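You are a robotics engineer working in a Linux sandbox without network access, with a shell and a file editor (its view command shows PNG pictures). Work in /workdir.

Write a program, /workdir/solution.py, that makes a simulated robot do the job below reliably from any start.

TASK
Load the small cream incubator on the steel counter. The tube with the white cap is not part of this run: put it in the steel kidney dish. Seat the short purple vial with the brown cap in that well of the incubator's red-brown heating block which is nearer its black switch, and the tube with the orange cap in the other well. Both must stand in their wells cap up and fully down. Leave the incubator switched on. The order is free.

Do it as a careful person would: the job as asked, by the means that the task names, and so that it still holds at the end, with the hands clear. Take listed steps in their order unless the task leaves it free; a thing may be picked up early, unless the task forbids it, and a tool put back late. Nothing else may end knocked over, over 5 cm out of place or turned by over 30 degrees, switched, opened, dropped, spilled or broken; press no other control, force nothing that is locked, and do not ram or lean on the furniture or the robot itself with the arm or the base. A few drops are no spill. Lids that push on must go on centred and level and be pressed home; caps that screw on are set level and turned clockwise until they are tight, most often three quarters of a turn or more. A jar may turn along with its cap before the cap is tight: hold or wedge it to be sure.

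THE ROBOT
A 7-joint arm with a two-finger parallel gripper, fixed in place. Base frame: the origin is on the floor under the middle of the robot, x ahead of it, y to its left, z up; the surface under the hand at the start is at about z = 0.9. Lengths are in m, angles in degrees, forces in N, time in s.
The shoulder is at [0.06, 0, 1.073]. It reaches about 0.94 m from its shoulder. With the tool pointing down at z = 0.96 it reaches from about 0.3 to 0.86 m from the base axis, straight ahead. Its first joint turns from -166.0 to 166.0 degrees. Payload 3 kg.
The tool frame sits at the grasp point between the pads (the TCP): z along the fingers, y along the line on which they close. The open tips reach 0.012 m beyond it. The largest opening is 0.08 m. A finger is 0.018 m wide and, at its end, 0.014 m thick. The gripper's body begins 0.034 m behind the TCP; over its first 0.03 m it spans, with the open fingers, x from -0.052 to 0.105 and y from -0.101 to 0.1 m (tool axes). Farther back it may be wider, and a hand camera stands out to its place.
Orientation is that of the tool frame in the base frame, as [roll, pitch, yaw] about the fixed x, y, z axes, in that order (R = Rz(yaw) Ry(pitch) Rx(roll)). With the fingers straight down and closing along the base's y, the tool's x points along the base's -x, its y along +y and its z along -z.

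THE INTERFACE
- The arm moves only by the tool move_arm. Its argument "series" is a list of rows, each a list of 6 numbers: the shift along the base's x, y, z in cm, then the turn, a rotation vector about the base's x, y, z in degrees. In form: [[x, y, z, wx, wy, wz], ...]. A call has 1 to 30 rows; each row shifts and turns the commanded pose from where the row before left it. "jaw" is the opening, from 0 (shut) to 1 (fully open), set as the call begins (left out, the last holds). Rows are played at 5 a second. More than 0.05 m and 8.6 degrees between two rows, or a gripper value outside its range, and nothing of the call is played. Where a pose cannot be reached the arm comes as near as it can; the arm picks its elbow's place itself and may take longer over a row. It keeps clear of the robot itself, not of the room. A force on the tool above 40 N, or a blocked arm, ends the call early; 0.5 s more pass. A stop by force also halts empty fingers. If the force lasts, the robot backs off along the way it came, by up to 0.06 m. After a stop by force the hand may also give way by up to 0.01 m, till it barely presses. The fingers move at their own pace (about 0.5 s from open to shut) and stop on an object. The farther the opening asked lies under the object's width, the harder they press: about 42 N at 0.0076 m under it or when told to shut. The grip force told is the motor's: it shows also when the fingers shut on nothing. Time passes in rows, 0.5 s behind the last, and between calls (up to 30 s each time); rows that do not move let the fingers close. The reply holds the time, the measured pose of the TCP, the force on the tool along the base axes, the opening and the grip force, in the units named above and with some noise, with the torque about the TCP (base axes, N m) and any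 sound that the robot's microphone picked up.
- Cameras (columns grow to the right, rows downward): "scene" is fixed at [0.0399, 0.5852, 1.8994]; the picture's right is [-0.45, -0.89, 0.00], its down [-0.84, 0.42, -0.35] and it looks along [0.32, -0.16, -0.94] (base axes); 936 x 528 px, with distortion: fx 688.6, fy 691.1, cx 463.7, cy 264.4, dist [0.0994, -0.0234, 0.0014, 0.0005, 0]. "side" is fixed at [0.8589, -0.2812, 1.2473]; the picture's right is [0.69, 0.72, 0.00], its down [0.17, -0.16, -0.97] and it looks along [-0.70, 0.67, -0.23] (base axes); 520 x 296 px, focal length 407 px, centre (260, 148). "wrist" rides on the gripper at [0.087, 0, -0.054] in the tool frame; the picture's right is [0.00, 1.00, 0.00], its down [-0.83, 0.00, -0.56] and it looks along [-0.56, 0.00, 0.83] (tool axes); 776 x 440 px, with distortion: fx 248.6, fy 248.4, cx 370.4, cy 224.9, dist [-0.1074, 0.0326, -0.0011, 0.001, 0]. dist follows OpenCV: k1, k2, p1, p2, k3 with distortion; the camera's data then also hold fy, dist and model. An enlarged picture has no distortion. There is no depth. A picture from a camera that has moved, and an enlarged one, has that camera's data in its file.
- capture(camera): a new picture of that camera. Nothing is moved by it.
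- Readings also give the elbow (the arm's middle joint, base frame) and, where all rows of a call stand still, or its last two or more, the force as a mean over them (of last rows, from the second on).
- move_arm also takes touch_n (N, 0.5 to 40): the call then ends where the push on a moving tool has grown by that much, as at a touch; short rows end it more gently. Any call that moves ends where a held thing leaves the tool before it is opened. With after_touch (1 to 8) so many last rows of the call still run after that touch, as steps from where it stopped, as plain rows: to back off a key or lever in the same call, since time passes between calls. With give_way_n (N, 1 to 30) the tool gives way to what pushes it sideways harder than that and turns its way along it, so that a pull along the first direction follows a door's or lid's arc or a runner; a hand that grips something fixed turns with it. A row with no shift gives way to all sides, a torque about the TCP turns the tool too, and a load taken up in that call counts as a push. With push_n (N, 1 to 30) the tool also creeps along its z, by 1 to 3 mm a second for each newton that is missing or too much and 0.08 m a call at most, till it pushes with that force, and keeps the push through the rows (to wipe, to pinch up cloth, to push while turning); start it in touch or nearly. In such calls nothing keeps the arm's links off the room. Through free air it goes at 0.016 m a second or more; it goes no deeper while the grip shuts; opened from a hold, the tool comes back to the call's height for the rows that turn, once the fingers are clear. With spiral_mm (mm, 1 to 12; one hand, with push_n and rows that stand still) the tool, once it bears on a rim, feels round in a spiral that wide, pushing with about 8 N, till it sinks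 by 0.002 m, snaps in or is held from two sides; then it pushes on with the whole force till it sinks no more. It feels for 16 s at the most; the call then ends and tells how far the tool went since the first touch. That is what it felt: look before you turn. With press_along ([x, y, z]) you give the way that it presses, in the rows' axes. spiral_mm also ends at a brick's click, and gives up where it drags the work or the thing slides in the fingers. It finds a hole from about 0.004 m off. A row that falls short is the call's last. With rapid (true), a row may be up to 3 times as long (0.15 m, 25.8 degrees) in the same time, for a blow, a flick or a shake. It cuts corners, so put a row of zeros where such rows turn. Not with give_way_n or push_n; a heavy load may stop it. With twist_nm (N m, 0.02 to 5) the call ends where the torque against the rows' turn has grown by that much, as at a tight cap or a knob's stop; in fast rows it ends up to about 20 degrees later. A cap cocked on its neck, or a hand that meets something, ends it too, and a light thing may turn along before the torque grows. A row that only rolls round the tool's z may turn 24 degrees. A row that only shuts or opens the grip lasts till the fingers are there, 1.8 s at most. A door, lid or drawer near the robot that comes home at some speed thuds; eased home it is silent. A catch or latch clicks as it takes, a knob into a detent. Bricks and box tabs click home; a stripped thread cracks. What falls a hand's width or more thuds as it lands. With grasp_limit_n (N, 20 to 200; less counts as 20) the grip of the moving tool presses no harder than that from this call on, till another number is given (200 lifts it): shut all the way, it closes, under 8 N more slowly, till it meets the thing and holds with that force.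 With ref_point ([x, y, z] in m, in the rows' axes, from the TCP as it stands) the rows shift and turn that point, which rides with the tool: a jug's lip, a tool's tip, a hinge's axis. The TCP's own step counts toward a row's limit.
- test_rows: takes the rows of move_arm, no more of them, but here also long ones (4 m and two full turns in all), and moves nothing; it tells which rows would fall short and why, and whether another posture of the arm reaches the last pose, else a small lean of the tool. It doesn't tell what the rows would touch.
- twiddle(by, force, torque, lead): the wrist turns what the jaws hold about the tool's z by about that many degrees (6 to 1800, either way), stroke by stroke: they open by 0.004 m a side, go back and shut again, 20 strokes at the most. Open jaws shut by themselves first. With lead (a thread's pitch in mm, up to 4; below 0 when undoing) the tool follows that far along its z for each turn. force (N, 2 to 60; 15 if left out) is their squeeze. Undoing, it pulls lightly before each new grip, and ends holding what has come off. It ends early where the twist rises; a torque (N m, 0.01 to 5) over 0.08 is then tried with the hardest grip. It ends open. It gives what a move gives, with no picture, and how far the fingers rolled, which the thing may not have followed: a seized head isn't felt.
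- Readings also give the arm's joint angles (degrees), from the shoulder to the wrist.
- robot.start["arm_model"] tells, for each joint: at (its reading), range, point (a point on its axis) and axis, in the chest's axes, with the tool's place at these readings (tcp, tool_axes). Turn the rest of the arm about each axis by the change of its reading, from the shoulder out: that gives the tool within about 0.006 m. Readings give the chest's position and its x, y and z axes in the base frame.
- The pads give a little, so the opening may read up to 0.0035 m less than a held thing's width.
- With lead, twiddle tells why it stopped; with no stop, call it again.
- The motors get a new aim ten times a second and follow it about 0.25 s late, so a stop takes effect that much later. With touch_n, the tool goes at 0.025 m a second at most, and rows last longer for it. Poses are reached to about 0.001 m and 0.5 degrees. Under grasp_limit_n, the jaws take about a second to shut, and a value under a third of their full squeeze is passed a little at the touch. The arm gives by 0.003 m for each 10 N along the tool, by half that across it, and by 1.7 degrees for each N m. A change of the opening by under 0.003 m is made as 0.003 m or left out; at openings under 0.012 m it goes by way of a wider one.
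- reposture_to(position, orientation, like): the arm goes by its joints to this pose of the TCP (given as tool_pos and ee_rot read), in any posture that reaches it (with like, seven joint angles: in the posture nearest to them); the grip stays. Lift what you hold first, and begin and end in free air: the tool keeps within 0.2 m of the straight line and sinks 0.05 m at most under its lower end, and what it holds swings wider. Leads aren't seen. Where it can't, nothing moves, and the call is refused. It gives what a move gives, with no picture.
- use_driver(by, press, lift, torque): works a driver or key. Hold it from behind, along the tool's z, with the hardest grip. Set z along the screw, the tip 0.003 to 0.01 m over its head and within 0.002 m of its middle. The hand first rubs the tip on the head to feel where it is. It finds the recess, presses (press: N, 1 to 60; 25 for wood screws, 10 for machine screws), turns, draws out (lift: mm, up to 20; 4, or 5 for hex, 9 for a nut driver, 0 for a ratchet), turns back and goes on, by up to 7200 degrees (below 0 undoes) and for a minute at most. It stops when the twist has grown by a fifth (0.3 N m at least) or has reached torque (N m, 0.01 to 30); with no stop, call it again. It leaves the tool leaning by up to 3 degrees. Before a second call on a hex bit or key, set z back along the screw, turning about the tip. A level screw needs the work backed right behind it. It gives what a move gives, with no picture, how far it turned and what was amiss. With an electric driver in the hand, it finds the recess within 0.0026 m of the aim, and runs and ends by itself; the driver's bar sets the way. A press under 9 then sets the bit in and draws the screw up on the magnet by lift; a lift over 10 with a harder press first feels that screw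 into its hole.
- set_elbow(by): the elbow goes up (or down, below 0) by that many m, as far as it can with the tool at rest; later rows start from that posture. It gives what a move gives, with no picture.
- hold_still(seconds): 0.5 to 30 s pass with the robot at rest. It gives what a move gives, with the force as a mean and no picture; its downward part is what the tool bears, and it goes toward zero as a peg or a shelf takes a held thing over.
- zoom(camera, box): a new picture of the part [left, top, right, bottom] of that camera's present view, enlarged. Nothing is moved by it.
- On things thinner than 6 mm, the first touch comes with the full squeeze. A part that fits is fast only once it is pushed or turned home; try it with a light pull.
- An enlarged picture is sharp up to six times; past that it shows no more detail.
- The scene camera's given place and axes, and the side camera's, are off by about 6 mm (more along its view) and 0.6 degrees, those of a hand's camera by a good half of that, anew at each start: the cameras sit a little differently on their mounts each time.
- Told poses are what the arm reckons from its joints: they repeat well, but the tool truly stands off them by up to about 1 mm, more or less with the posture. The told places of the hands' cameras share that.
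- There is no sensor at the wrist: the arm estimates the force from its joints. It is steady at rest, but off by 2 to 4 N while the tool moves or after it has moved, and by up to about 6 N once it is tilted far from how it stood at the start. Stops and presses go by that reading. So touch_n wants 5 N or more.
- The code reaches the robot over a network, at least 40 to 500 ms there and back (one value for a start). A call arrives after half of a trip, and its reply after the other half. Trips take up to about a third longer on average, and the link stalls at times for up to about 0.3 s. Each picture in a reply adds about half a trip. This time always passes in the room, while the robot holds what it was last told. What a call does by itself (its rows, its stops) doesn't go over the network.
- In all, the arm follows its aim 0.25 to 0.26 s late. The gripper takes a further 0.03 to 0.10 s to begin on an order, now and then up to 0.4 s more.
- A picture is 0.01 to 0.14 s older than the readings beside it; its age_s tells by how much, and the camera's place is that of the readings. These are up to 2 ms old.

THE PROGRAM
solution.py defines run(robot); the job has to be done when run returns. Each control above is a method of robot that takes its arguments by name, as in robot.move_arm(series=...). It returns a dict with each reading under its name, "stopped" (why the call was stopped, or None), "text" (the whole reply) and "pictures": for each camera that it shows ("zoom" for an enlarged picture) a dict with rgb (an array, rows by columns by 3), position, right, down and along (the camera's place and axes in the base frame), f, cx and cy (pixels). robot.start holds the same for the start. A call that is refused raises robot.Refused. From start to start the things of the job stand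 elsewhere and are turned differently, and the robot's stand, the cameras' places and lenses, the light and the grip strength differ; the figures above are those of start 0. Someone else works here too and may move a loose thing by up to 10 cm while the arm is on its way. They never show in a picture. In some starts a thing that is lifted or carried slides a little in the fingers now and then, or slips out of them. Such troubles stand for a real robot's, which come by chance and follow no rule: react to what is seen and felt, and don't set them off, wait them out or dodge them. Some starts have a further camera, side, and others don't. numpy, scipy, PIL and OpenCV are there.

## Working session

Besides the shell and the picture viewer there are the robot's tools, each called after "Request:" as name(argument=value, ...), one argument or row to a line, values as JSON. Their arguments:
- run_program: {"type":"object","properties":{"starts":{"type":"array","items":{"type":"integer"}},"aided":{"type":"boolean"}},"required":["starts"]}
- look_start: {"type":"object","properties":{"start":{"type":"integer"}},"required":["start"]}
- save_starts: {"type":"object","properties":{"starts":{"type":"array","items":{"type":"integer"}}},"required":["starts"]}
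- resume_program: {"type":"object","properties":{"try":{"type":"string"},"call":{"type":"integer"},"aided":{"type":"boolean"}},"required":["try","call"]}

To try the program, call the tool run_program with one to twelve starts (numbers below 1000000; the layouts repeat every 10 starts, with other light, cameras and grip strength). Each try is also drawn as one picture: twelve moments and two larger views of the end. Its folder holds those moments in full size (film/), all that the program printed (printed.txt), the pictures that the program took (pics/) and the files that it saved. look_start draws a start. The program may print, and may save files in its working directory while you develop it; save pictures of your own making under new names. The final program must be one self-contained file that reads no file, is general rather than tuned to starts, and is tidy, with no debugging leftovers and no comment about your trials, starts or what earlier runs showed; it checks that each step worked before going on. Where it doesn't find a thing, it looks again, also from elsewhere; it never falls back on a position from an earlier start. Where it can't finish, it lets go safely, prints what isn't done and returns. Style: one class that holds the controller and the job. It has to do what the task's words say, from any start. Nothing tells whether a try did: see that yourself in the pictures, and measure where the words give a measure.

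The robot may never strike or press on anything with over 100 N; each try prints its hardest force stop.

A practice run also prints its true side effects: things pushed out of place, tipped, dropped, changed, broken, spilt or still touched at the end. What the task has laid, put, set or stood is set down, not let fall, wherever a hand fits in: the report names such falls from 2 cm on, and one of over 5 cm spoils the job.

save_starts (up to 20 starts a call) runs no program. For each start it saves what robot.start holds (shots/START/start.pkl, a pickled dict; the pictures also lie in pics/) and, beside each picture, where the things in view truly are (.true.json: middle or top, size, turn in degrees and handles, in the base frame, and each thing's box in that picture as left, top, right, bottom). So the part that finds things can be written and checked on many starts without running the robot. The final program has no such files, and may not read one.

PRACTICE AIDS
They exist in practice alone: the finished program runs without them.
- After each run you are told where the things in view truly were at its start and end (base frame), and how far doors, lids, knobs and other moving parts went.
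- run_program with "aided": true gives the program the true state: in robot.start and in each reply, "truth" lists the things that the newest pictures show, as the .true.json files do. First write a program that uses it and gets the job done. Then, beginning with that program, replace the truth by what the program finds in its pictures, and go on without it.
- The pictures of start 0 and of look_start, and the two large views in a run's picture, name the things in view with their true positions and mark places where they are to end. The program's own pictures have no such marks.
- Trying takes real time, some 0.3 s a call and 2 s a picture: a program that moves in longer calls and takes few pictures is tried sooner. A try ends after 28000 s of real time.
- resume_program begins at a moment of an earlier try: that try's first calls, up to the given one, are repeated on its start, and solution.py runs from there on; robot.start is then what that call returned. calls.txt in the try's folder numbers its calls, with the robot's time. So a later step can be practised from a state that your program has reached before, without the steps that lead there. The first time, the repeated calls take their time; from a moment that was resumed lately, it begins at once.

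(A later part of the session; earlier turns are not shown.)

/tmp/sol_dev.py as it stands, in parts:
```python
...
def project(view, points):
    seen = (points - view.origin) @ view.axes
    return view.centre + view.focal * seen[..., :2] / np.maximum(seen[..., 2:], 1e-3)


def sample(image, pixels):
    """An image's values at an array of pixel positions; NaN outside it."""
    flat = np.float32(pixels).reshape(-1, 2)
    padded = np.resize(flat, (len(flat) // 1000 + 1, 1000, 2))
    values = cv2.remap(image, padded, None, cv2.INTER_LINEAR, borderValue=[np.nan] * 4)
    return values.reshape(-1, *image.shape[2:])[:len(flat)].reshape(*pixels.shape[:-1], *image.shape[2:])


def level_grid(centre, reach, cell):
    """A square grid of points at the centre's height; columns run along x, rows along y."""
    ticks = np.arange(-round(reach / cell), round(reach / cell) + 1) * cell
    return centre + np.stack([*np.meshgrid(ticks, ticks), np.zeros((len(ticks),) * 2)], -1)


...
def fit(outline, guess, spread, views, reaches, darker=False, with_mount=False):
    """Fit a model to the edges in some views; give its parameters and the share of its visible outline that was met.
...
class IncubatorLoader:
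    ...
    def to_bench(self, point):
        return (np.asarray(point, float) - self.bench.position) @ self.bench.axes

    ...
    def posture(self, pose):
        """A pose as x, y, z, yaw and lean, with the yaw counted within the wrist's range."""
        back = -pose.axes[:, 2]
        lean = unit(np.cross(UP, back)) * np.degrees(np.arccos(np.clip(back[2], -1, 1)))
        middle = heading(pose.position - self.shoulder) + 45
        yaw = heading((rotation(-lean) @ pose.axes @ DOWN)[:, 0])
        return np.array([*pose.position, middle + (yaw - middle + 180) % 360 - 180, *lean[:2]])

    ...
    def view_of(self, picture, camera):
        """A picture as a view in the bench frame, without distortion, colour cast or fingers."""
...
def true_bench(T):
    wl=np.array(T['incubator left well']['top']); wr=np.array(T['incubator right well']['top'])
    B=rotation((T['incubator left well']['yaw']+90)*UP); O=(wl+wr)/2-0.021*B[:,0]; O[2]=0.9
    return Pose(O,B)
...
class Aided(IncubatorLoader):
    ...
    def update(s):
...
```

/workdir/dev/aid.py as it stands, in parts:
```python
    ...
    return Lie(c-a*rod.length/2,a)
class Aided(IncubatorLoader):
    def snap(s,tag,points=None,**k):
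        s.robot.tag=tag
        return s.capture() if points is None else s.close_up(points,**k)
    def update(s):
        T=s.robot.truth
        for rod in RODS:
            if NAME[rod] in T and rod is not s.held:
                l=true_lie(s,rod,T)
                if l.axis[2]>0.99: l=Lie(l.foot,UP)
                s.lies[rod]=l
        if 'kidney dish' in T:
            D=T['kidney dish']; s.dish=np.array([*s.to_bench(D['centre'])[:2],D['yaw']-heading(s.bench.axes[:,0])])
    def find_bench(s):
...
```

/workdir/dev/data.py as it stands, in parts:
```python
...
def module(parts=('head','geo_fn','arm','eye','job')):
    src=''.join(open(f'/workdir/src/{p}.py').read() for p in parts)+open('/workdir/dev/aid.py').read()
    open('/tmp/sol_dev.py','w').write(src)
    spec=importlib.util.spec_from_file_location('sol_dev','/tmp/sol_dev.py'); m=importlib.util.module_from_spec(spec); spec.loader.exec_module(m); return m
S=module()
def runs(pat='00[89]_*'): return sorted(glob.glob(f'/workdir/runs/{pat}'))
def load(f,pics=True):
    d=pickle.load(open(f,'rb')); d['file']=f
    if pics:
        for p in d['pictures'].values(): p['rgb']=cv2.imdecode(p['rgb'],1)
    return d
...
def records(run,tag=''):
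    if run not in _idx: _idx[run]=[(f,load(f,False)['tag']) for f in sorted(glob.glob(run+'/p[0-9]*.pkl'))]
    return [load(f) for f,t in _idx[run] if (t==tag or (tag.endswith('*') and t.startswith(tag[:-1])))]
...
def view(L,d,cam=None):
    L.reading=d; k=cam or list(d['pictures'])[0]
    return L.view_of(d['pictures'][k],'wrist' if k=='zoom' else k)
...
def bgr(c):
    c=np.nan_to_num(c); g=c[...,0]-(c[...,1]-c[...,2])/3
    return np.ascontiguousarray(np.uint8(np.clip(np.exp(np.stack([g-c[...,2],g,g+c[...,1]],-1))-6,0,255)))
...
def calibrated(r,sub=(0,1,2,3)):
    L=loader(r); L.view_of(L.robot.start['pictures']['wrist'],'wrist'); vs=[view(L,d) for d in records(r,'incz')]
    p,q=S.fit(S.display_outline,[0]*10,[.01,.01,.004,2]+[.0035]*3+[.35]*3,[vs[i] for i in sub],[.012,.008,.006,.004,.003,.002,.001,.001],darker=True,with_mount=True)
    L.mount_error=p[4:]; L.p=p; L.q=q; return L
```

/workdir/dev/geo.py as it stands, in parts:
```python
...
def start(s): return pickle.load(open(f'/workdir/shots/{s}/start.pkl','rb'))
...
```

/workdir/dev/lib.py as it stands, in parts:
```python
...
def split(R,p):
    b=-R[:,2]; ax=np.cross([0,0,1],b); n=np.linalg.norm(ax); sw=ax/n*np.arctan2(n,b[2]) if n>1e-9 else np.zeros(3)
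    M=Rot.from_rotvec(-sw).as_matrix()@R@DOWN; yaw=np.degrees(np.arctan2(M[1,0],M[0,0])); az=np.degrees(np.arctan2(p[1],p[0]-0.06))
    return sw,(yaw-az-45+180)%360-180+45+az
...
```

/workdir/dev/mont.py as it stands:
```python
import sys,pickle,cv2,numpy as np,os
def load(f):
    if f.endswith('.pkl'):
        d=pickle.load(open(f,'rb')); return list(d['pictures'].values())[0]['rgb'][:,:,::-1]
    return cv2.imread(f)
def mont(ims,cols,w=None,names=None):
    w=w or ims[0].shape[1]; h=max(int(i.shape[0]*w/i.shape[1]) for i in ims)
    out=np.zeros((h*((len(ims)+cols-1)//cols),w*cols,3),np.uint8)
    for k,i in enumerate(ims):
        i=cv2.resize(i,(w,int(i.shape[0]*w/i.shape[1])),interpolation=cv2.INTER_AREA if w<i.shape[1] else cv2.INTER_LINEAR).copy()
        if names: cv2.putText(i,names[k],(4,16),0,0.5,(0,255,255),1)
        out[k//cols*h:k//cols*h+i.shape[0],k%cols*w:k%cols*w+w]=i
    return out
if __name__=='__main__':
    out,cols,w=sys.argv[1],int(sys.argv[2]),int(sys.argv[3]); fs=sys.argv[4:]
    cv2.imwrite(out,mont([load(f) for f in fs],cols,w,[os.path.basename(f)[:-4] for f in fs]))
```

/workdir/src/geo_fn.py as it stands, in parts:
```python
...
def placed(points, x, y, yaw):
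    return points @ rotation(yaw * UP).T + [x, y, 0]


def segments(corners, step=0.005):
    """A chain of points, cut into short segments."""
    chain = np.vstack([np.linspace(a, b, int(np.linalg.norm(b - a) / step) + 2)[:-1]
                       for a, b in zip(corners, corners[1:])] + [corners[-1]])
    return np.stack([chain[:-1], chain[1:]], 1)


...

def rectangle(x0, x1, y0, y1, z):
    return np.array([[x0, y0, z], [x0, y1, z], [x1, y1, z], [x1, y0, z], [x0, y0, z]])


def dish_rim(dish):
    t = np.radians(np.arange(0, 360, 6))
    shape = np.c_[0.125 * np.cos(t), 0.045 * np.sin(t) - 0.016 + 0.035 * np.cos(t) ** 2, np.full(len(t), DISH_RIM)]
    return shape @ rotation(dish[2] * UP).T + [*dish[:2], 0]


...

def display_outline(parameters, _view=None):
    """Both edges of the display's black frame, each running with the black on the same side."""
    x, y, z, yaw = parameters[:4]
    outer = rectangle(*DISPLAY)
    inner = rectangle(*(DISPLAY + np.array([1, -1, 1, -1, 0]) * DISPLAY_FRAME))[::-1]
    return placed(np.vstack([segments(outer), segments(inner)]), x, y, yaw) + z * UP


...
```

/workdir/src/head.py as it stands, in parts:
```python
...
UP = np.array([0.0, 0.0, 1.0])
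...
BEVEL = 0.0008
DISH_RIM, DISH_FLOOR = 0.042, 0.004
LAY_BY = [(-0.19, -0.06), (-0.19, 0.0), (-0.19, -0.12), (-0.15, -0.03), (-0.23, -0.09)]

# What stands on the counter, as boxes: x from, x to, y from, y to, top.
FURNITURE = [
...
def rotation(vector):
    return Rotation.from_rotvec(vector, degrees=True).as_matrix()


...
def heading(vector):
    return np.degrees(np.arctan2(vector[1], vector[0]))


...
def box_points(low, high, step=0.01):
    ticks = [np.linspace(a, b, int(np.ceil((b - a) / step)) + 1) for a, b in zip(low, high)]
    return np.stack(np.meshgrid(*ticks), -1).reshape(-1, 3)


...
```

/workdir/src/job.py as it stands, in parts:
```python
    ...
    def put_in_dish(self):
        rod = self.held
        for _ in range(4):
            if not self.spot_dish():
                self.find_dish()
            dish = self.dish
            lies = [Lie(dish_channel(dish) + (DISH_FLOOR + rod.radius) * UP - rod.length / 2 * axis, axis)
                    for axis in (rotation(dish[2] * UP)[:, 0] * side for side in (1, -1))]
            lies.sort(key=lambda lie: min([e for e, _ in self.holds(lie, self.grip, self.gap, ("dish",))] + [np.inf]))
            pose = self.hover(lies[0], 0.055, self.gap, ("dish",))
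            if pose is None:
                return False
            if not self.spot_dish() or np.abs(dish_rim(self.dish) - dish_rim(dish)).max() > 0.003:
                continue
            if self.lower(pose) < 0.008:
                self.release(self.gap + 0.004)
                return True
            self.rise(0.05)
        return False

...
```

View /workdir/v/a.png

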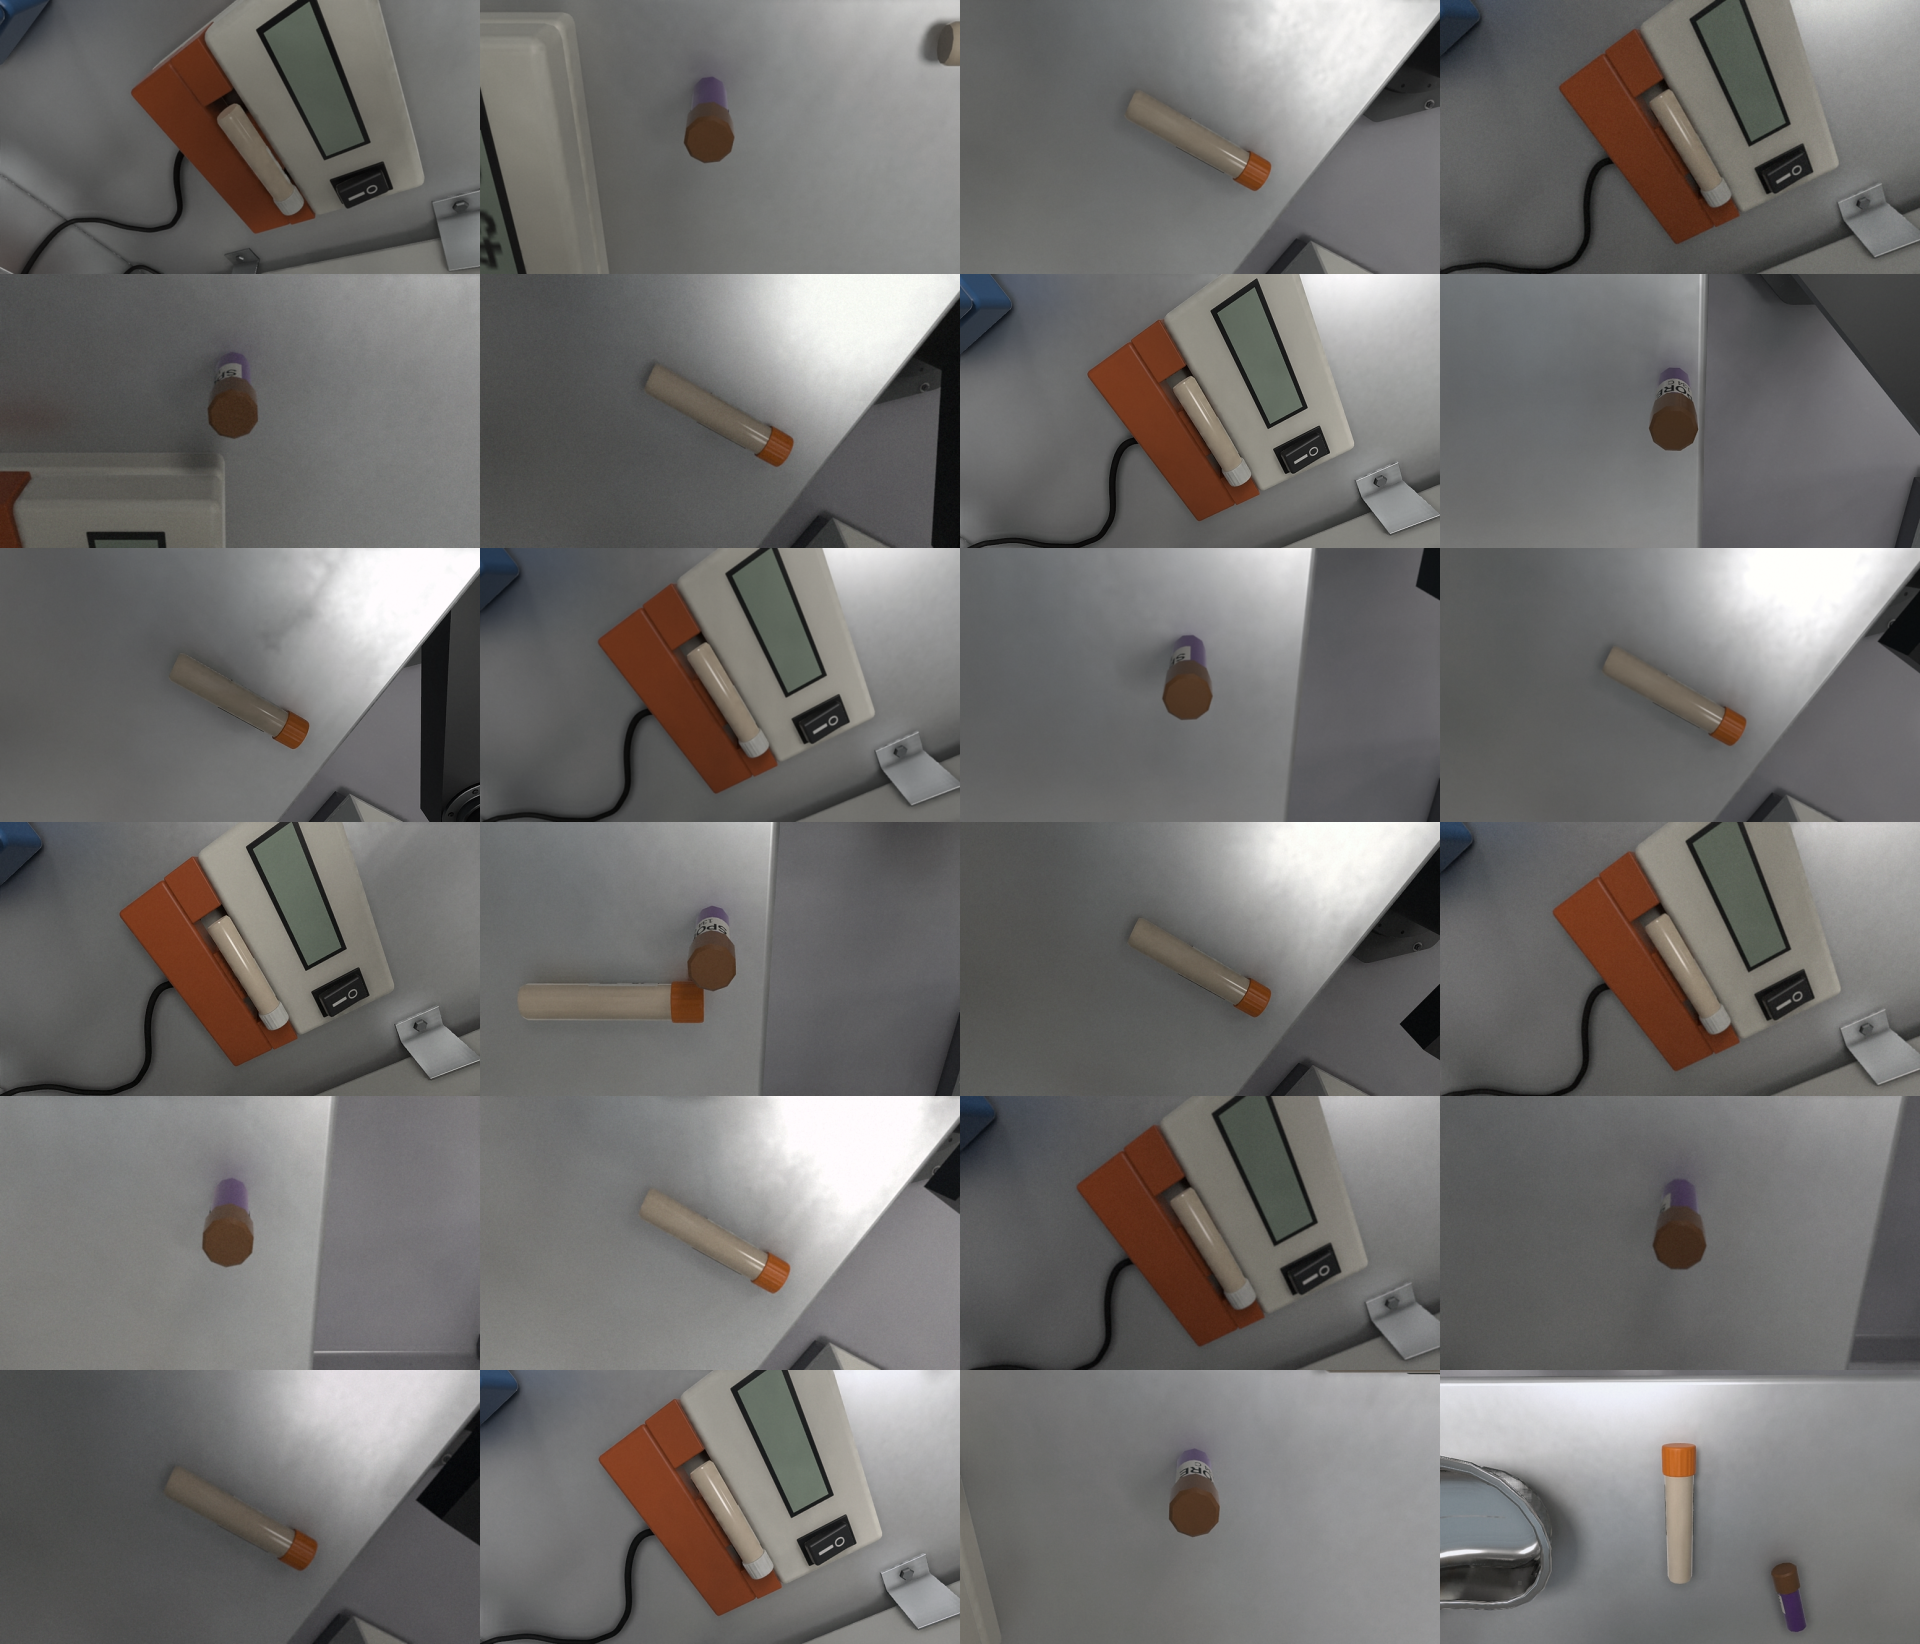

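```bash
cd /workdir && cat >> dev/data.py <<'E'
import json
def shot(n):
    st=pickle.load(open(f'/workdir/shots/{n}/start.pkl','rb')); T={}
    for f in glob.glob(f'/workdir/shots/{n}/pics/*.true.json'): T.update({t['name']:t for t in json.load(open(f))['things']})
    return S.IncubatorLoader(types.SimpleNamespace(start=st,Refused=Exception)),T
E
cat > dev/m2.py <<'E'
from data import *
ims=[];names=[]
for n in range(20):
    L,T=shot(n)
    try: L.bench=S.true_bench(T)
    except KeyError: print(n,'no wells',list(T)); continue
    print(n,np.round(L.posture(L.hand),2),np.round(L.shoulder,2),list(L.robot.start['pictures']))
    if n>=10: continue
    for cam in ('scene','wrist','side'):
        if cam not in L.robot.start['pictures']: ims.append(np.zeros((241,241,3),np.uint8)); names.append(''); continue
        v=L.view_of(L.robot.start['pictures'][cam],cam)
        ims.append(bgr(S.sample(v.colour,S.project(v,S.level_grid(np.array([0,0,.048]),.12,.001))))); names.append(f'{n} {cam}')
r=runs()[0]; L=calibrated(r); v=view(L,records(r,'display')[0]); v=view(L,records(r,'incz')[0])
a=bgr(S.sample(v.colour,S.project(v,S.level_grid(np.array([0,0,.048]),.08,.0002))))
for k in range(0,801,50): cv2.line(a,(k,0),(k,10),(0,255,0)); cv2.line(a,(0,k),(10,k),(0,255,0))
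m=mont(ims,6,180,names); cv2.imwrite('v/a.png',np.hstack([m,cv2.copyMakeBorder(a,0,m.shape[0]-801,0,0,0)]))
E
python dev/m2.py
```

```text
0 [ -0.17  -0.36   0.32 -45.     0.    -0.  ] [-0.62 -0.31  0.17] ['scene', 'wrist', 'side']
1 [ -0.08  -0.23   0.36 -45.    -0.     0.  ] [-0.57 -0.31  0.17] ['scene', 'wrist', 'side']
2 [-0.18 -0.06  0.38  0.   -0.   -0.  ] [-0.55 -0.37  0.17] ['scene', 'wrist', 'side']
3 [-0.47  0.23  0.37  0.   -0.   -0.  ] [-0.65 -0.27  0.17] ['scene', 'wrist', 'side']
4 [-0.32 -0.06  0.37  0.    0.1   0.  ] [-0.55 -0.37  0.17] ['scene', 'wrist', 'side']
5 [-0.08 -0.25  0.4   0.    0.   -0.1 ] [-0.55 -0.32  0.17] ['scene', 'wrist', 'side']
6 [-0.39  0.09  0.33 -0.1   0.   -0.  ] [-0.6  -0.32  0.17] ['scene', 'wrist', 'side']
7 [-0.46  0.07  0.34 -0.1  -0.    0.  ] [-0.6  -0.32  0.17] ['scene', 'wrist', 'side']
8 [-0.13 -0.33  0.4   0.   -0.   -0.  ] [-0.6  -0.32  0.17] ['scene', 'wrist', 'side']
9 [ -0.39  -0.03   0.36 -44.9    0.14  -0.14] [-0.67 -0.36  0.17] ['scene', 'wrist', 'side']
10 [ -0.17  -0.03   0.38 -45.    -0.     0.  ] [-0.62 -0.31  0.17] ['scene', 'wrist', 'side']
11 [ -0.16  -0.09   0.35 -45.     0.    -0.  ] [-0.57 -0.31  0.17] ['scene', 'wrist', 'side']
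12 [-0.26 -0.2   0.33  0.   -0.1   0.1 ] [-0.55 -0.37  0.17] ['scene', 'wrist', 'side']
13 [-0.31 -0.46  0.39 -0.    0.   -0.  ] [-0.65 -0.27  0.17] ['scene', 'wrist', 'side']
14 [-0.21 -0.32  0.38  0.    0.   -0.  ] [-0.55 -0.37  0.17] ['scene', 'wrist', 'side']
15 [-0.08 -0.25  0.32  0.1  -0.   -0.  ] [-0.55 -0.32  0.17] ['scene', 'wrist', 'side']
16 [-0.23 -0.32  0.31 -0.1  -0.    0.  ] [-0.6  -0.32  0.17] ['scene', 'wrist', 'side']
17 [-0.13 -0.3   0.35  0.2  -0.    0.1 ] [-0.6  -0.32  0.17] ['scene', 'wrist', 'side']
18 [-0.18 -0.24  0.33  0.1  -0.    0.1 ] [-0.6  -0.32  0.17] ['scene', 'wrist', 'side']
19 [ -0.27  -0.45   0.41 -45.    -0.     0.  ] [-0.67 -0.36  0.17] ['scene', 'wrist', 'side']
```

View /workdir/v/a.png

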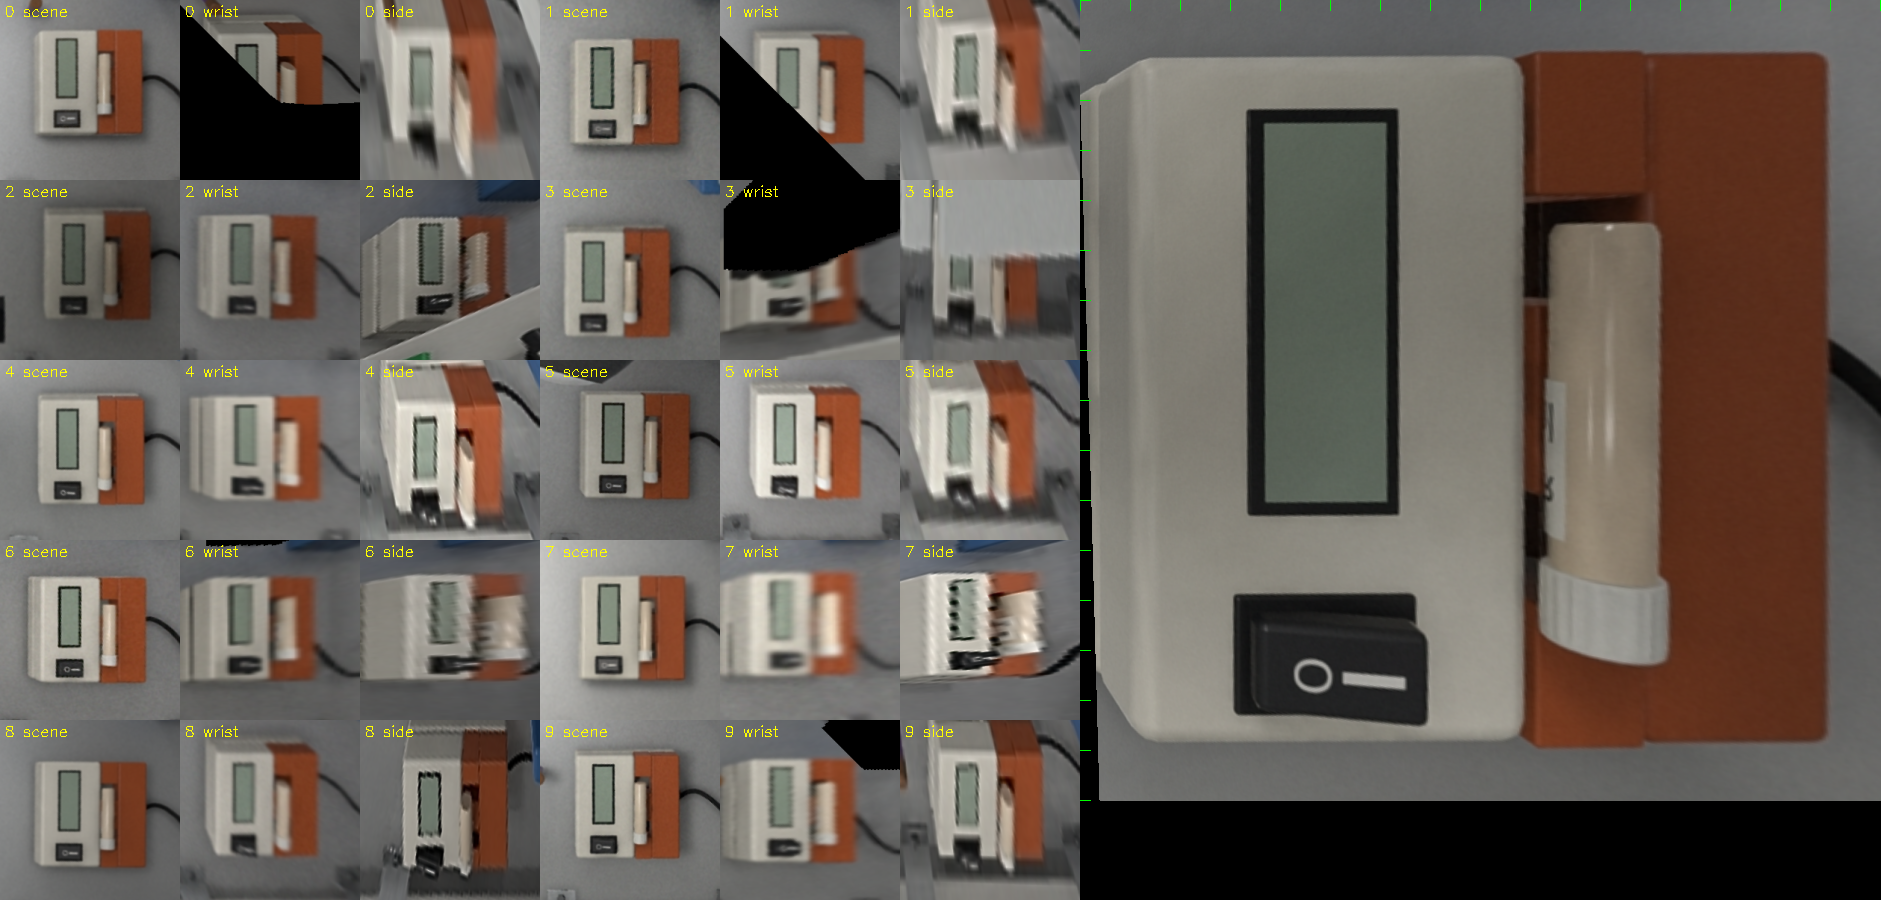

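```bash
cd /workdir && python - <<'E'
import re
p='src/geo_fn.py'; s=open(p).read()
a=s.index('def dish_rim'); b=s.index('def display_outline')
s=s[:a]+'''def dish_rim(dish, inset=0.0):
    """The dish's rim, a band of even width round an arc, as a closed chain of points."""
    def ray(angles):
        return np.c_[np.sin(np.radians(angles)), -np.cos(np.radians(angles)), np.zeros(len(angles))]

    width = DISH_HALF_WIDTH - inset
    arc = ray(np.linspace(-DISH_ARC, DISH_ARC, 21))
    end = DISH_RADIUS * arc[-1] + width * ray(DISH_ARC + np.arange(15, 180, 15))
    chain = np.vstack([(DISH_RADIUS + width) * arc, end, (DISH_RADIUS - width) * arc[::-1], end[::-1] * [-1, 1, 1]])
    return placed(np.vstack([chain, chain[0]]) + [0, DISH_RADIUS, DISH_RIM], *dish)


def dish_outline(dish, _view=None):
    """The outer and the inner edge of the dish's rim."""
    return np.vstack([segments(dish_rim(dish, inset), 1) for inset in (0, DISH_LIP)])


'''+s[b:]
s=s.replace('''def rectangle(''','''def softened(view, size, point):
    """A view without the details under this size at the distance of a point."""
    pixels = size * view.focal / np.linalg.norm(point - view.origin)
    return view._replace(colour=cv2.GaussianBlur(view.colour, (0, 0), max(pixels, 0.3)))


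def likeness(colour, name):
    """How well colours agree with a named one, from 0 to 1."""
    low, high, give = np.float32(COLOURS[name])
    return np.exp(-np.sum(((colour - np.clip(colour, low, high)) / give) ** 2, axis=-1))


def search_level(view, centre, reach, edges, no_edges=(), red=()):
    """Try a flat pattern at every place and turn; give the best score and its x, y and yaw.

    The pattern has segments that should lie on edges, segments that should not, and points that should be red-brown.
    """
    cell = 0.002
    grid = level_grid(centre, reach, cell)
    colour = sample(softened(view, cell / 2, centre).colour, project(view, grid))
    slope_y, slope_x = np.gradient(colour[..., 0])
    slope = np.nan_to_num(slope_x + 1j * slope_y)
    direction = slope ** 2 / (np.abs(slope) ** 2 + 0.05 ** 2)
    layers = [cv2.GaussianBlur(np.float32(layer), (0, 0), 1)
              for layer in (direction.real, direction.imag, np.nan_to_num(likeness(colour, "red-brown")))]
    half = int(np.abs(np.vstack([edges, *([no_edges] if len(no_edges) else [])])).max() * 1.5 / cell)
    best = -np.inf, None
    for yaw in range(0, 360, 4):
        kernels = np.zeros((3, 2 * half + 1, 2 * half + 1), np.float32)

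        def add(layer, points, weights):
            columns, rows = np.int32(np.round(placed(points, 0, 0, yaw)[:, :2].T / cell)) + half
            np.add.at(kernels[layer], (rows, columns), weights / len(points))

        for part, sign in ((edges, -1), (no_edges, 1)):
            if len(part):
                twice = 2 * np.radians(heading((part[:, 1] - part[:, 0]).T) + yaw)
                add(0, part.mean(1), sign * np.cos(twice))
                add(1, part.mean(1), sign * np.sin(twice))
        if len(red):
            add(2, red, 1.0)
        score = sum(cv2.filter2D(layer, -1, kernel, borderType=cv2.BORDER_CONSTANT) for layer, kernel in zip(layers, kernels))
        if score.max() > best[0]:
            best = score.max(), np.array([*grid.reshape(-1, 3)[score.argmax(), :2], yaw])
    return best


def rectangle(''')
open(p,'w').write(s)
p='src/head.py'; s=open(p).read()
s=s.replace('''DISH_RIM, DISH_FLOOR = 0.042, 0.004
''','''DISH_RIM, DISH_FLOOR, DISH_LIP = 0.042, 0.004, 0.0045
DISH_RADIUS, DISH_ARC, DISH_HALF_WIDTH = 0.118, 45.5, 0.0412
''')
s=s.replace('''# What stands on the counter''','''# Colours in the terms of colour_of: lowest, highest, and how far they may stray beyond that.
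COLOURS = {
    "red-brown": ((0, 0.40, 0.25), (9, 1.0, 0.9), (1, 0.12, 0.12)),
    "orange": ((0, 0.42, 0.35), (9, 0.75, 1.3), (1, 0.10, 0.12)),
    "brown": ((0, 0.24, 0.20), (9, 0.45, 0.50), (1, 0.07, 0.08)),
    "purple": ((0, 0.15, -1.0), (9, 0.9, -0.30), (1, 0.08, 0.10)),
    "beige": ((0, 0.065, 0.09), (9, 0.16, 0.20), (1, 0.03, 0.04)),
    "white": ((0, -0.03, -0.02), (9, 0.05, 0.07), (1, 0.04, 0.05)),
}

# What stands on the counter''')
open(p,'w').write(s)
p='dev/aid.py'; s=open(p).read()
s=s.replace("""s.dish=np.array([*s.to_bench(D['centre'])[:2],D['yaw']-heading(s.bench.axes[:,0])])""","s.dish=true_dish(s,T)")
s=s.replace("class Aided","""def true_dish(L,T):
    D=T['kidney dish']; yaw=D['yaw']-heading(L.bench.axes[:,0])
    return np.array([*(L.to_bench(D['centre'])+rotation(yaw*UP)@[0,-.0168,0])[:2],yaw])
class Aided""")
open(p,'w').write(s)
E
sed -i 's/dish_channel(dish) + (DISH_FLOOR + rod.radius) \* UP/np.array([*dish[:2], DISH_FLOOR + rod.radius])/' src/job.py
cat > dev/t1.py <<'E'
from data import *
import time
edges=np.vstack([S.segments(S.rectangle(*(S.DISPLAY+np.array([1,-1,1,-1,0])*.0015))),S.segments(S.rectangle(-.069,.07,-.069,.069,0),.01),S.segments(np.array([[.009,-.07,0],[.009,.07,0]]),.01),S.segments(S.rectangle(-.049,-.013,.039,.063,0))])
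red=np.vstack([S.box_points((.036,-.064,0),(.064,.064,0)),S.box_points((.014,-.064,0),(.03,-.046,0))])
for n in range(20):
    L,T=shot(n); B=S.true_bench(T); out=[]
    for cam,pic in L.robot.start['pictures'].items():
        t=time.time(); v=L.view_of(pic,cam)
        sc,p=S.search_level(v,np.array([0.3,0,.048]),0.85,edges,red=red)
        e=np.linalg.norm(p[:2]-B.position[:2])*1000; dy=(p[2]-S.heading(B.axes[:,0])+180)%360-180
        out.append(f'{cam} {sc:.2f} e{e:4.0f} y{dy:4.0f}')
    print(n,np.round(B.position[:2],2),' | '.join(out),f'{time.time()-t:.1f}s')
E
python dev/t1.py
```

```text
0 [0.28 0.66] scene 1.61 e  11 y  -1 | wrist 0.97 e  20 y  -1 | side 1.24 e   7 y  -1 5.1s
1 [0.24 0.62] scene 1.59 e   5 y  -1 | wrist 1.37 e   3 y  -1 | side 1.36 e  14 y  -1 5.1s
2 [0.61 0.37] scene 1.59 e  11 y   0 | wrist 1.50 e   9 y   0 | side 1.11 e   6 y   0 5.8s
3 [0.71 0.27] scene 1.55 e  27 y   0 | wrist 0.61 e   7 y   4 | side 0.82 e   9 y   0 5.3s
4 [0.61 0.37] scene 1.62 e   3 y   0 | wrist 1.40 e   3 y   0 | side 1.39 e  12 y   0 6.0s
5 [0.61 0.32] scene 1.60 e  10 y   0 | wrist 1.60 e   4 y   0 | side 1.35 e  12 y   0 6.1s
6 [0.66 0.32] scene 1.66 e   4 y   0 | wrist 1.31 e   8 y   0 | side 0.76 e  22 y   0 6.0s
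7 [0.66 0.32] scene 1.60 e   6 y   0 | wrist 1.10 e  11 y   0 | side 0.77 e  11 y   0 6.2s
8 [0.66 0.32] scene 1.61 e   7 y   0 | wrist 1.51 e   9 y   0 | side 1.39 e   7 y   0 6.4s
9 [0.28 0.73] scene 1.64 e   6 y  -1 | wrist 1.31 e   8 y  -1 | side 1.48 e   5 y  -1 6.1s
10 [0.28 0.66] scene 1.62 e   3 y  -1 | wrist 1.61 e   4 y  -1 | side 1.02 e  16 y  -1 5.6s
11 [0.24 0.62] scene 1.58 e  15 y  -1 | wrist 1.57 e   0 y  -1 | side 1.22 e   3 y  -1 5.9s
12 [0.61 0.37] scene 1.57 e  14 y   0 | wrist 1.18 e  12 y   0 | side 0.73 e   6 y   0 6.2s
13 [0.71 0.27] scene 1.67 e  13 y   0 | wrist 1.26 e  12 y   0 | side 0.82 e  25 y   0 6.2s
14 [0.61 0.37] scene 1.58 e   8 y   0 | wrist 1.48 e   2 y   0 | side 1.01 e  12 y   0 6.0s
15 [0.61 0.32] scene 1.63 e  14 y   0 | wrist 1.58 e   7 y   0 | side 0.80 e  16 y   0 5.9s
16 [0.66 0.32] scene 1.62 e   6 y   0 | wrist 1.30 e  12 y   0 | side 0.75 e  13 y   0 5.5s
17 [0.66 0.32] scene 1.64 e   4 y   0 | wrist 1.54 e   9 y   0 | side 0.68 e  22 y   0 5.6s
18 [0.66 0.32] scene 1.54 e   4 y   0 | wrist 1.38 e   6 y   0 | side 1.47 e  11 y   0 5.6s
19 [0.28 0.73] scene 1.62 e   6 y  -1 | wrist 0.89 e  19 y  -5 | side 1.39 e  22 y  -1 5.3s
```

```bash
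cd /workdir && cat > dev/t1b.py <<'E'
exec(open('dev/t1.py').read().split('for n in')[0])
for n in range(0,10,2):
    L,T=shot(n); B=S.true_bench(T); out=[]
    for cam,pic in L.robot.start['pictures'].items():
        v=L.view_of(pic,cam); P=L.to_bench(B.position)+S.box_points((-.09,-.09,0),(.09,.09,.06),1)@B.axes.T
        cv2.fillConvexPoly(v.colour,cv2.convexHull(np.int32(S.project(v,P))),[5,0,0])
        sc,p=S.search_level(v,np.array([0.4,0.3,.048]),0.6,edges,red=red)
        out.append(f'{cam} {sc:.2f} {p}')
    print(n,' | '.join(out))
E
cat > dev/t2.py <<'E'
from data import *
import time
Z=np.zeros(3)
edges=S.dish_outline(Z); no=S.segments(S.dish_rim(Z,-.009),1)
ims=[]
for r in runs():
    L=calibrated(r)
    for tag,i in (('surveyz',1),('surveyz',0),('survey',1),('findz counterweight tube',-1),('dish',1),('inc',0)):
        try: d=records(r,tag)[i]
        except IndexError: continue
        v=view(L,d); D=S.true_dish(L,d['truth']); t=time.time()
        sc,p=S.search_level(v,np.array([-.2,-.2,.042]),0.36,edges,no)
        q,met=S.fit(S.dish_outline,p,[.006,.006,4],[v],[.008,.005,.003,.002,.002])
        def err(p): e=S.rotation(-D[2]*S.UP)[:2,:2]@(p[:2]-D[:2])*1000; return np.array([*e,(p[2]-D[2]+180)%360-180]).round(1)
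        print(r[-2:],f'{tag[:8]:8s}',i,f'{sc:.2f}',err(p),err(q),f'{met:.2f} {time.time()-t:.1f}s')
E
python dev/t1b.py & python dev/t2.py; wait
```

```text
0 scene 0.26 [  0.02   0.35 268.  ] | wrist 0.22 [  0.43   0.2  236.  ] | side 0.20 [  0.23  -0.04 248.  ]
2 scene 0.28 [  0.71   0.49 268.  ] | wrist 0.24 [  0.73   0.57 100.  ] | side 0.22 [  0.46   0.05 292.  ]
4 scene 0.26 [  0.4    0.08 208.  ] | wrist 0.22 [  0.4    0.07 220.  ] | side 0.27 [  0.38   0.19 172.  ]
6 scene 0.24 [  0.46   0.   236.  ] | wrist 0.27 [  0.5    0.54 180.  ] | side 0.26 [ 0.33  0.22 84.  ]
8 scene 0.27 [  0.16  -0.21 280.  ] | wrist 0.27 [  0.65   0.6  268.  ] | side 0.82 [ 0.22 -0.03 92.  ]
t9 surveyz  1 0.48 [-1.1 -4.2  0. ] [ 1.7 -2.2  0.8] 0.59 1.8s
t9 surveyz  0 0.31 [ 365.7   81.9 -172. ] [ 366.    80.5 -172.2] 0.40 1.7s
t9 survey   1 0.51 [-1.1 -4.2  0. ] [ 1.5 -2.7  0.8] 0.57 1.6s
t9 findz co -1 0.33 [-7.6  0.9 -4. ] [-4.9  0.4 -2.8] 0.48 1.6s
t9 dish     1 0.25 [-47.3 -55.5  -8. ] [-47.6 -55.6  -7.9] 0.42 1.6s
t9 inc      0 0.32 [ 368.5   81.5 -176. ] [ 371.2   81.4 -176.1] 0.25 1.7s
20 surveyz  1 0.59 [-1.5  0.8 -1. ] [-2.4  1.6 -2.1] 0.60 1.5s
20 surveyz  0 0.29 [ 191.  -405.7  107. ] [ 190.8 -407.6  106.5] 0.44 1.6s
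20 survey   1 0.55 [-2.9  2.2 -1. ] [-3.6  2.  -1.4] 0.60 1.5s
20 findz co -1 0.36 [-5.7  0.2 -1. ] [-4.3  1.3 -3.1] 0.61 1.6s
20 dish     1 0.26 [ 2.8 -0.5  3. ] [4.8 0.1 2.6] 0.51 1.5s
20 inc      0 0.25 [ 144.9 -463.9  -13. ] [ 147.9 -463.6  -10.5] 0.35 1.5s
21 surveyz  1 0.54 [ 3.6 -0.3  2. ] [4.7 1.  2.2] 0.62 1.5s
21 surveyz  0 0.26 [  38.4 -468.4   90. ] [  36.7 -475.3   86.8] 0.40 1.5s
21 survey   1 0.50 [2.7 1.5 2. ] [5.3 1.3 2.9] 0.66 1.5s
21 findz co -1 0.40 [-11.6   2.   -6. ] [-11.4   0.7  -4.8] 0.48 1.7s
21 dish     1 0.24 [-4.4  2.5 -6. ] [-2.8 -0.5 -3.3] 0.44 1.7s
21 inc      0 0.25 [ -27.4 -511.6  -34. ] [ -25.4 -513.3  -32.5] 0.28 1.7s
22 surveyz  1 0.48 [ 6.8 -2.3  3. ] [ 4.7 -3.   2.3] 0.47 1.8s
22 surveyz  0 0.28 [ 229.4  403.7 -129. ] [ 229.9  406.7 -130.9] 0.46 1.7s
22 survey   1 0.45 [ 7.1 -4.2  3. ] [ 6.1 -4.3  2.4] 0.48 1.8s
22 findz co -1 0.32 [-6.3  0.5 -2. ] [ 2.  -0.6  1. ] 0.56 1.7s
22 dish     1 0.25 [154.6 201.7  39. ] [158.9 203.1  41.6] 0.27 1.7s
22 inc      0 0.26 [174.5 403.2 131. ] [172.2 405.8 133.2] 0.30 1.6s
23 surveyz  1 0.34 [-2.2 -5.3  0. ] [-5.1  0.9 -3. ] 0.69 1.7s
23 surveyz  0 0.30 [ 466.7 -197.   152. ] [ 467.5 -199.8  151.7] 0.38 1.8s
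23 survey   1 0.31 [-4.2 -5.4  0. ] [-6.7  1.5 -3.9] 0.63 1.9s
23 findz co -1 0.13 [ 202.4 -192.3    8. ] [ 200.5 -189.9    7.9] 0.21 2.0s
23 inc      0 0.25 [ 440.3 -298.   156. ] [ 437.8 -297.3  157.3] 0.28 2.0s
24 surveyz  1 0.42 [8.  2.6 1. ] [7.  1.4 0.8] 0.49 1.8s
24 surveyz  0 0.28 [-246.2  244.   -47. ] [-245.8  245.7  -47.2] 0.41 1.9s
24 survey   1 0.40 [7.6 0.7 1. ] [8.  0.8 0.9] 0.43 2.2s
24 findz co -1 0.29 [-2.4  2.  -3. ] [-6.4  1.8 -4.1] 0.57 2.0s
24 dish     1 0.24 [ 35.3 -57.    1. ] [ 34.3 -56.9   1. ] 0.47 2.2s
24 inc      0 0.27 [-229.4  307.9 -163. ] [-231.7  306.6 -161.3] 0.35 1.9s
25 surveyz  1 0.44 [-4.9 -0.3 -2. ] [-6.7  0.1 -4. ] 0.67 2.3s
25 surveyz  0 0.27 [513.6  27.8 166. ] [517.6  28.7 164.3] 0.55 2.0s
25 survey   1 0.42 [-3.7 -1.9 -2. ] [-7.7 -0.8 -4.1] 0.67 1.9s
25 findz co -1 0.32 [ 0.7 -1.2  2. ] [5.5 0.1 2.4] 0.49 2.1s
25 dish     1 0.22 [-0.4  0.4  2. ] [-0.2 -3.7 -0.3] 0.40 2.0s
25 inc      0 0.26 [487.2  77.8  66. ] [487.9  80.1  68.2] 0.30 2.0s
26 surveyz  1 0.40 [7.7 0.5 3. ] [5.6 0.  1.9] 0.48 1.9s
26 surveyz  0 0.29 [-158.4  322.   -61. ] [-158.1  325.8  -61.9] 0.35 1.9s
26 survey   1 0.40 [ 9.4 -0.5  3. ] [ 7.  -1.7  1.6] 0.51 1.9s
26 findz co -1 0.33 [7.7 0.5 3. ] [7.6 0.3 3.6] 0.50 1.9s
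26 dish     1 0.25 [-149.2 -171.2 -133. ] [-150.4 -174.2 -131.8] 0.26 1.9s
26 inc      0 0.26 [-125.5  388.5  179. ] [-127.9  388.  -179.1] 0.32 2.1s
27 surveyz  1 0.41 [-9.   2.6 -1. ] [-4.5  1.9  0.1] 0.53 2.1s
27 surveyz  0 0.29 [ 182.3 -334.4  119. ] [ 185.4 -337.6  115.7] 0.53 2.0s
27 survey   1 0.41 [-10.9   3.2  -1. ] [-12.5   3.2  -2.2] 0.50 2.0s
27 findz co -1 0.30 [-9.2  1.7 -5. ] [-7.3  1.7 -4.5] 0.57 2.0s
27 dish     1 0.23 [ 211.9 -247.   135. ] [ 218.2 -249.4  136.1] 0.31 1.9s
27 inc      0 0.26 [ 205.4 -286.7   15. ] [ 208.4 -285.9   17.1] 0.29 2.0s
28 surveyz  1 0.39 [-4.2  4.1  1. ] [-4.1  1.3  0. ] 0.56 2.0s
28 surveyz  0 0.28 [  83.4 -321.2  105. ] [  82.7 -323.8  104.1] 0.44 1.9s
28 survey   1 0.37 [-8.5  2.7 -3. ] [-9.3  3.6 -3.4] 0.56 2.0s
28 findz co -1 0.42 [-8.5  2.7 -3. ] [-5.9  2.1 -4. ] 0.58 2.0s
28 dish     1 0.25 [-19.8  47.9 -23. ] [-16.   47.8 -21.4] 0.38 2.0s
28 inc      0 0.26 [  36.8 -376.4  -15. ] [  39.5 -377.1  -13.6] 0.37 1.8s
```

```bash
cd /workdir && cat > dev/m3.py <<'E'
from data import *
ims=[]
for r in runs():
    L=calibrated(r); d=records(r,'surveyz')[1]
    v=view(L,d); D=S.true_dish(L,d['truth'])
    g=S.placed(S.level_grid(np.array([0,0.015,.042]),0.14,0.00045),*D)
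    a=bgr(S.sample(v.colour,S.project(v,g)))
    for ins in (0,):
        for p in S.dish_rim(np.zeros(3),ins): cv2.circle(a,(int(p[0]/.00045+311),int((p[1]-.015)/.00045+311)),1,(0,0,255),-1)
    ims.append(a[150:480])
cv2.imwrite('v/a.png',mont(ims,3))
E
python dev/m3.py
```

```text
(no output)
```

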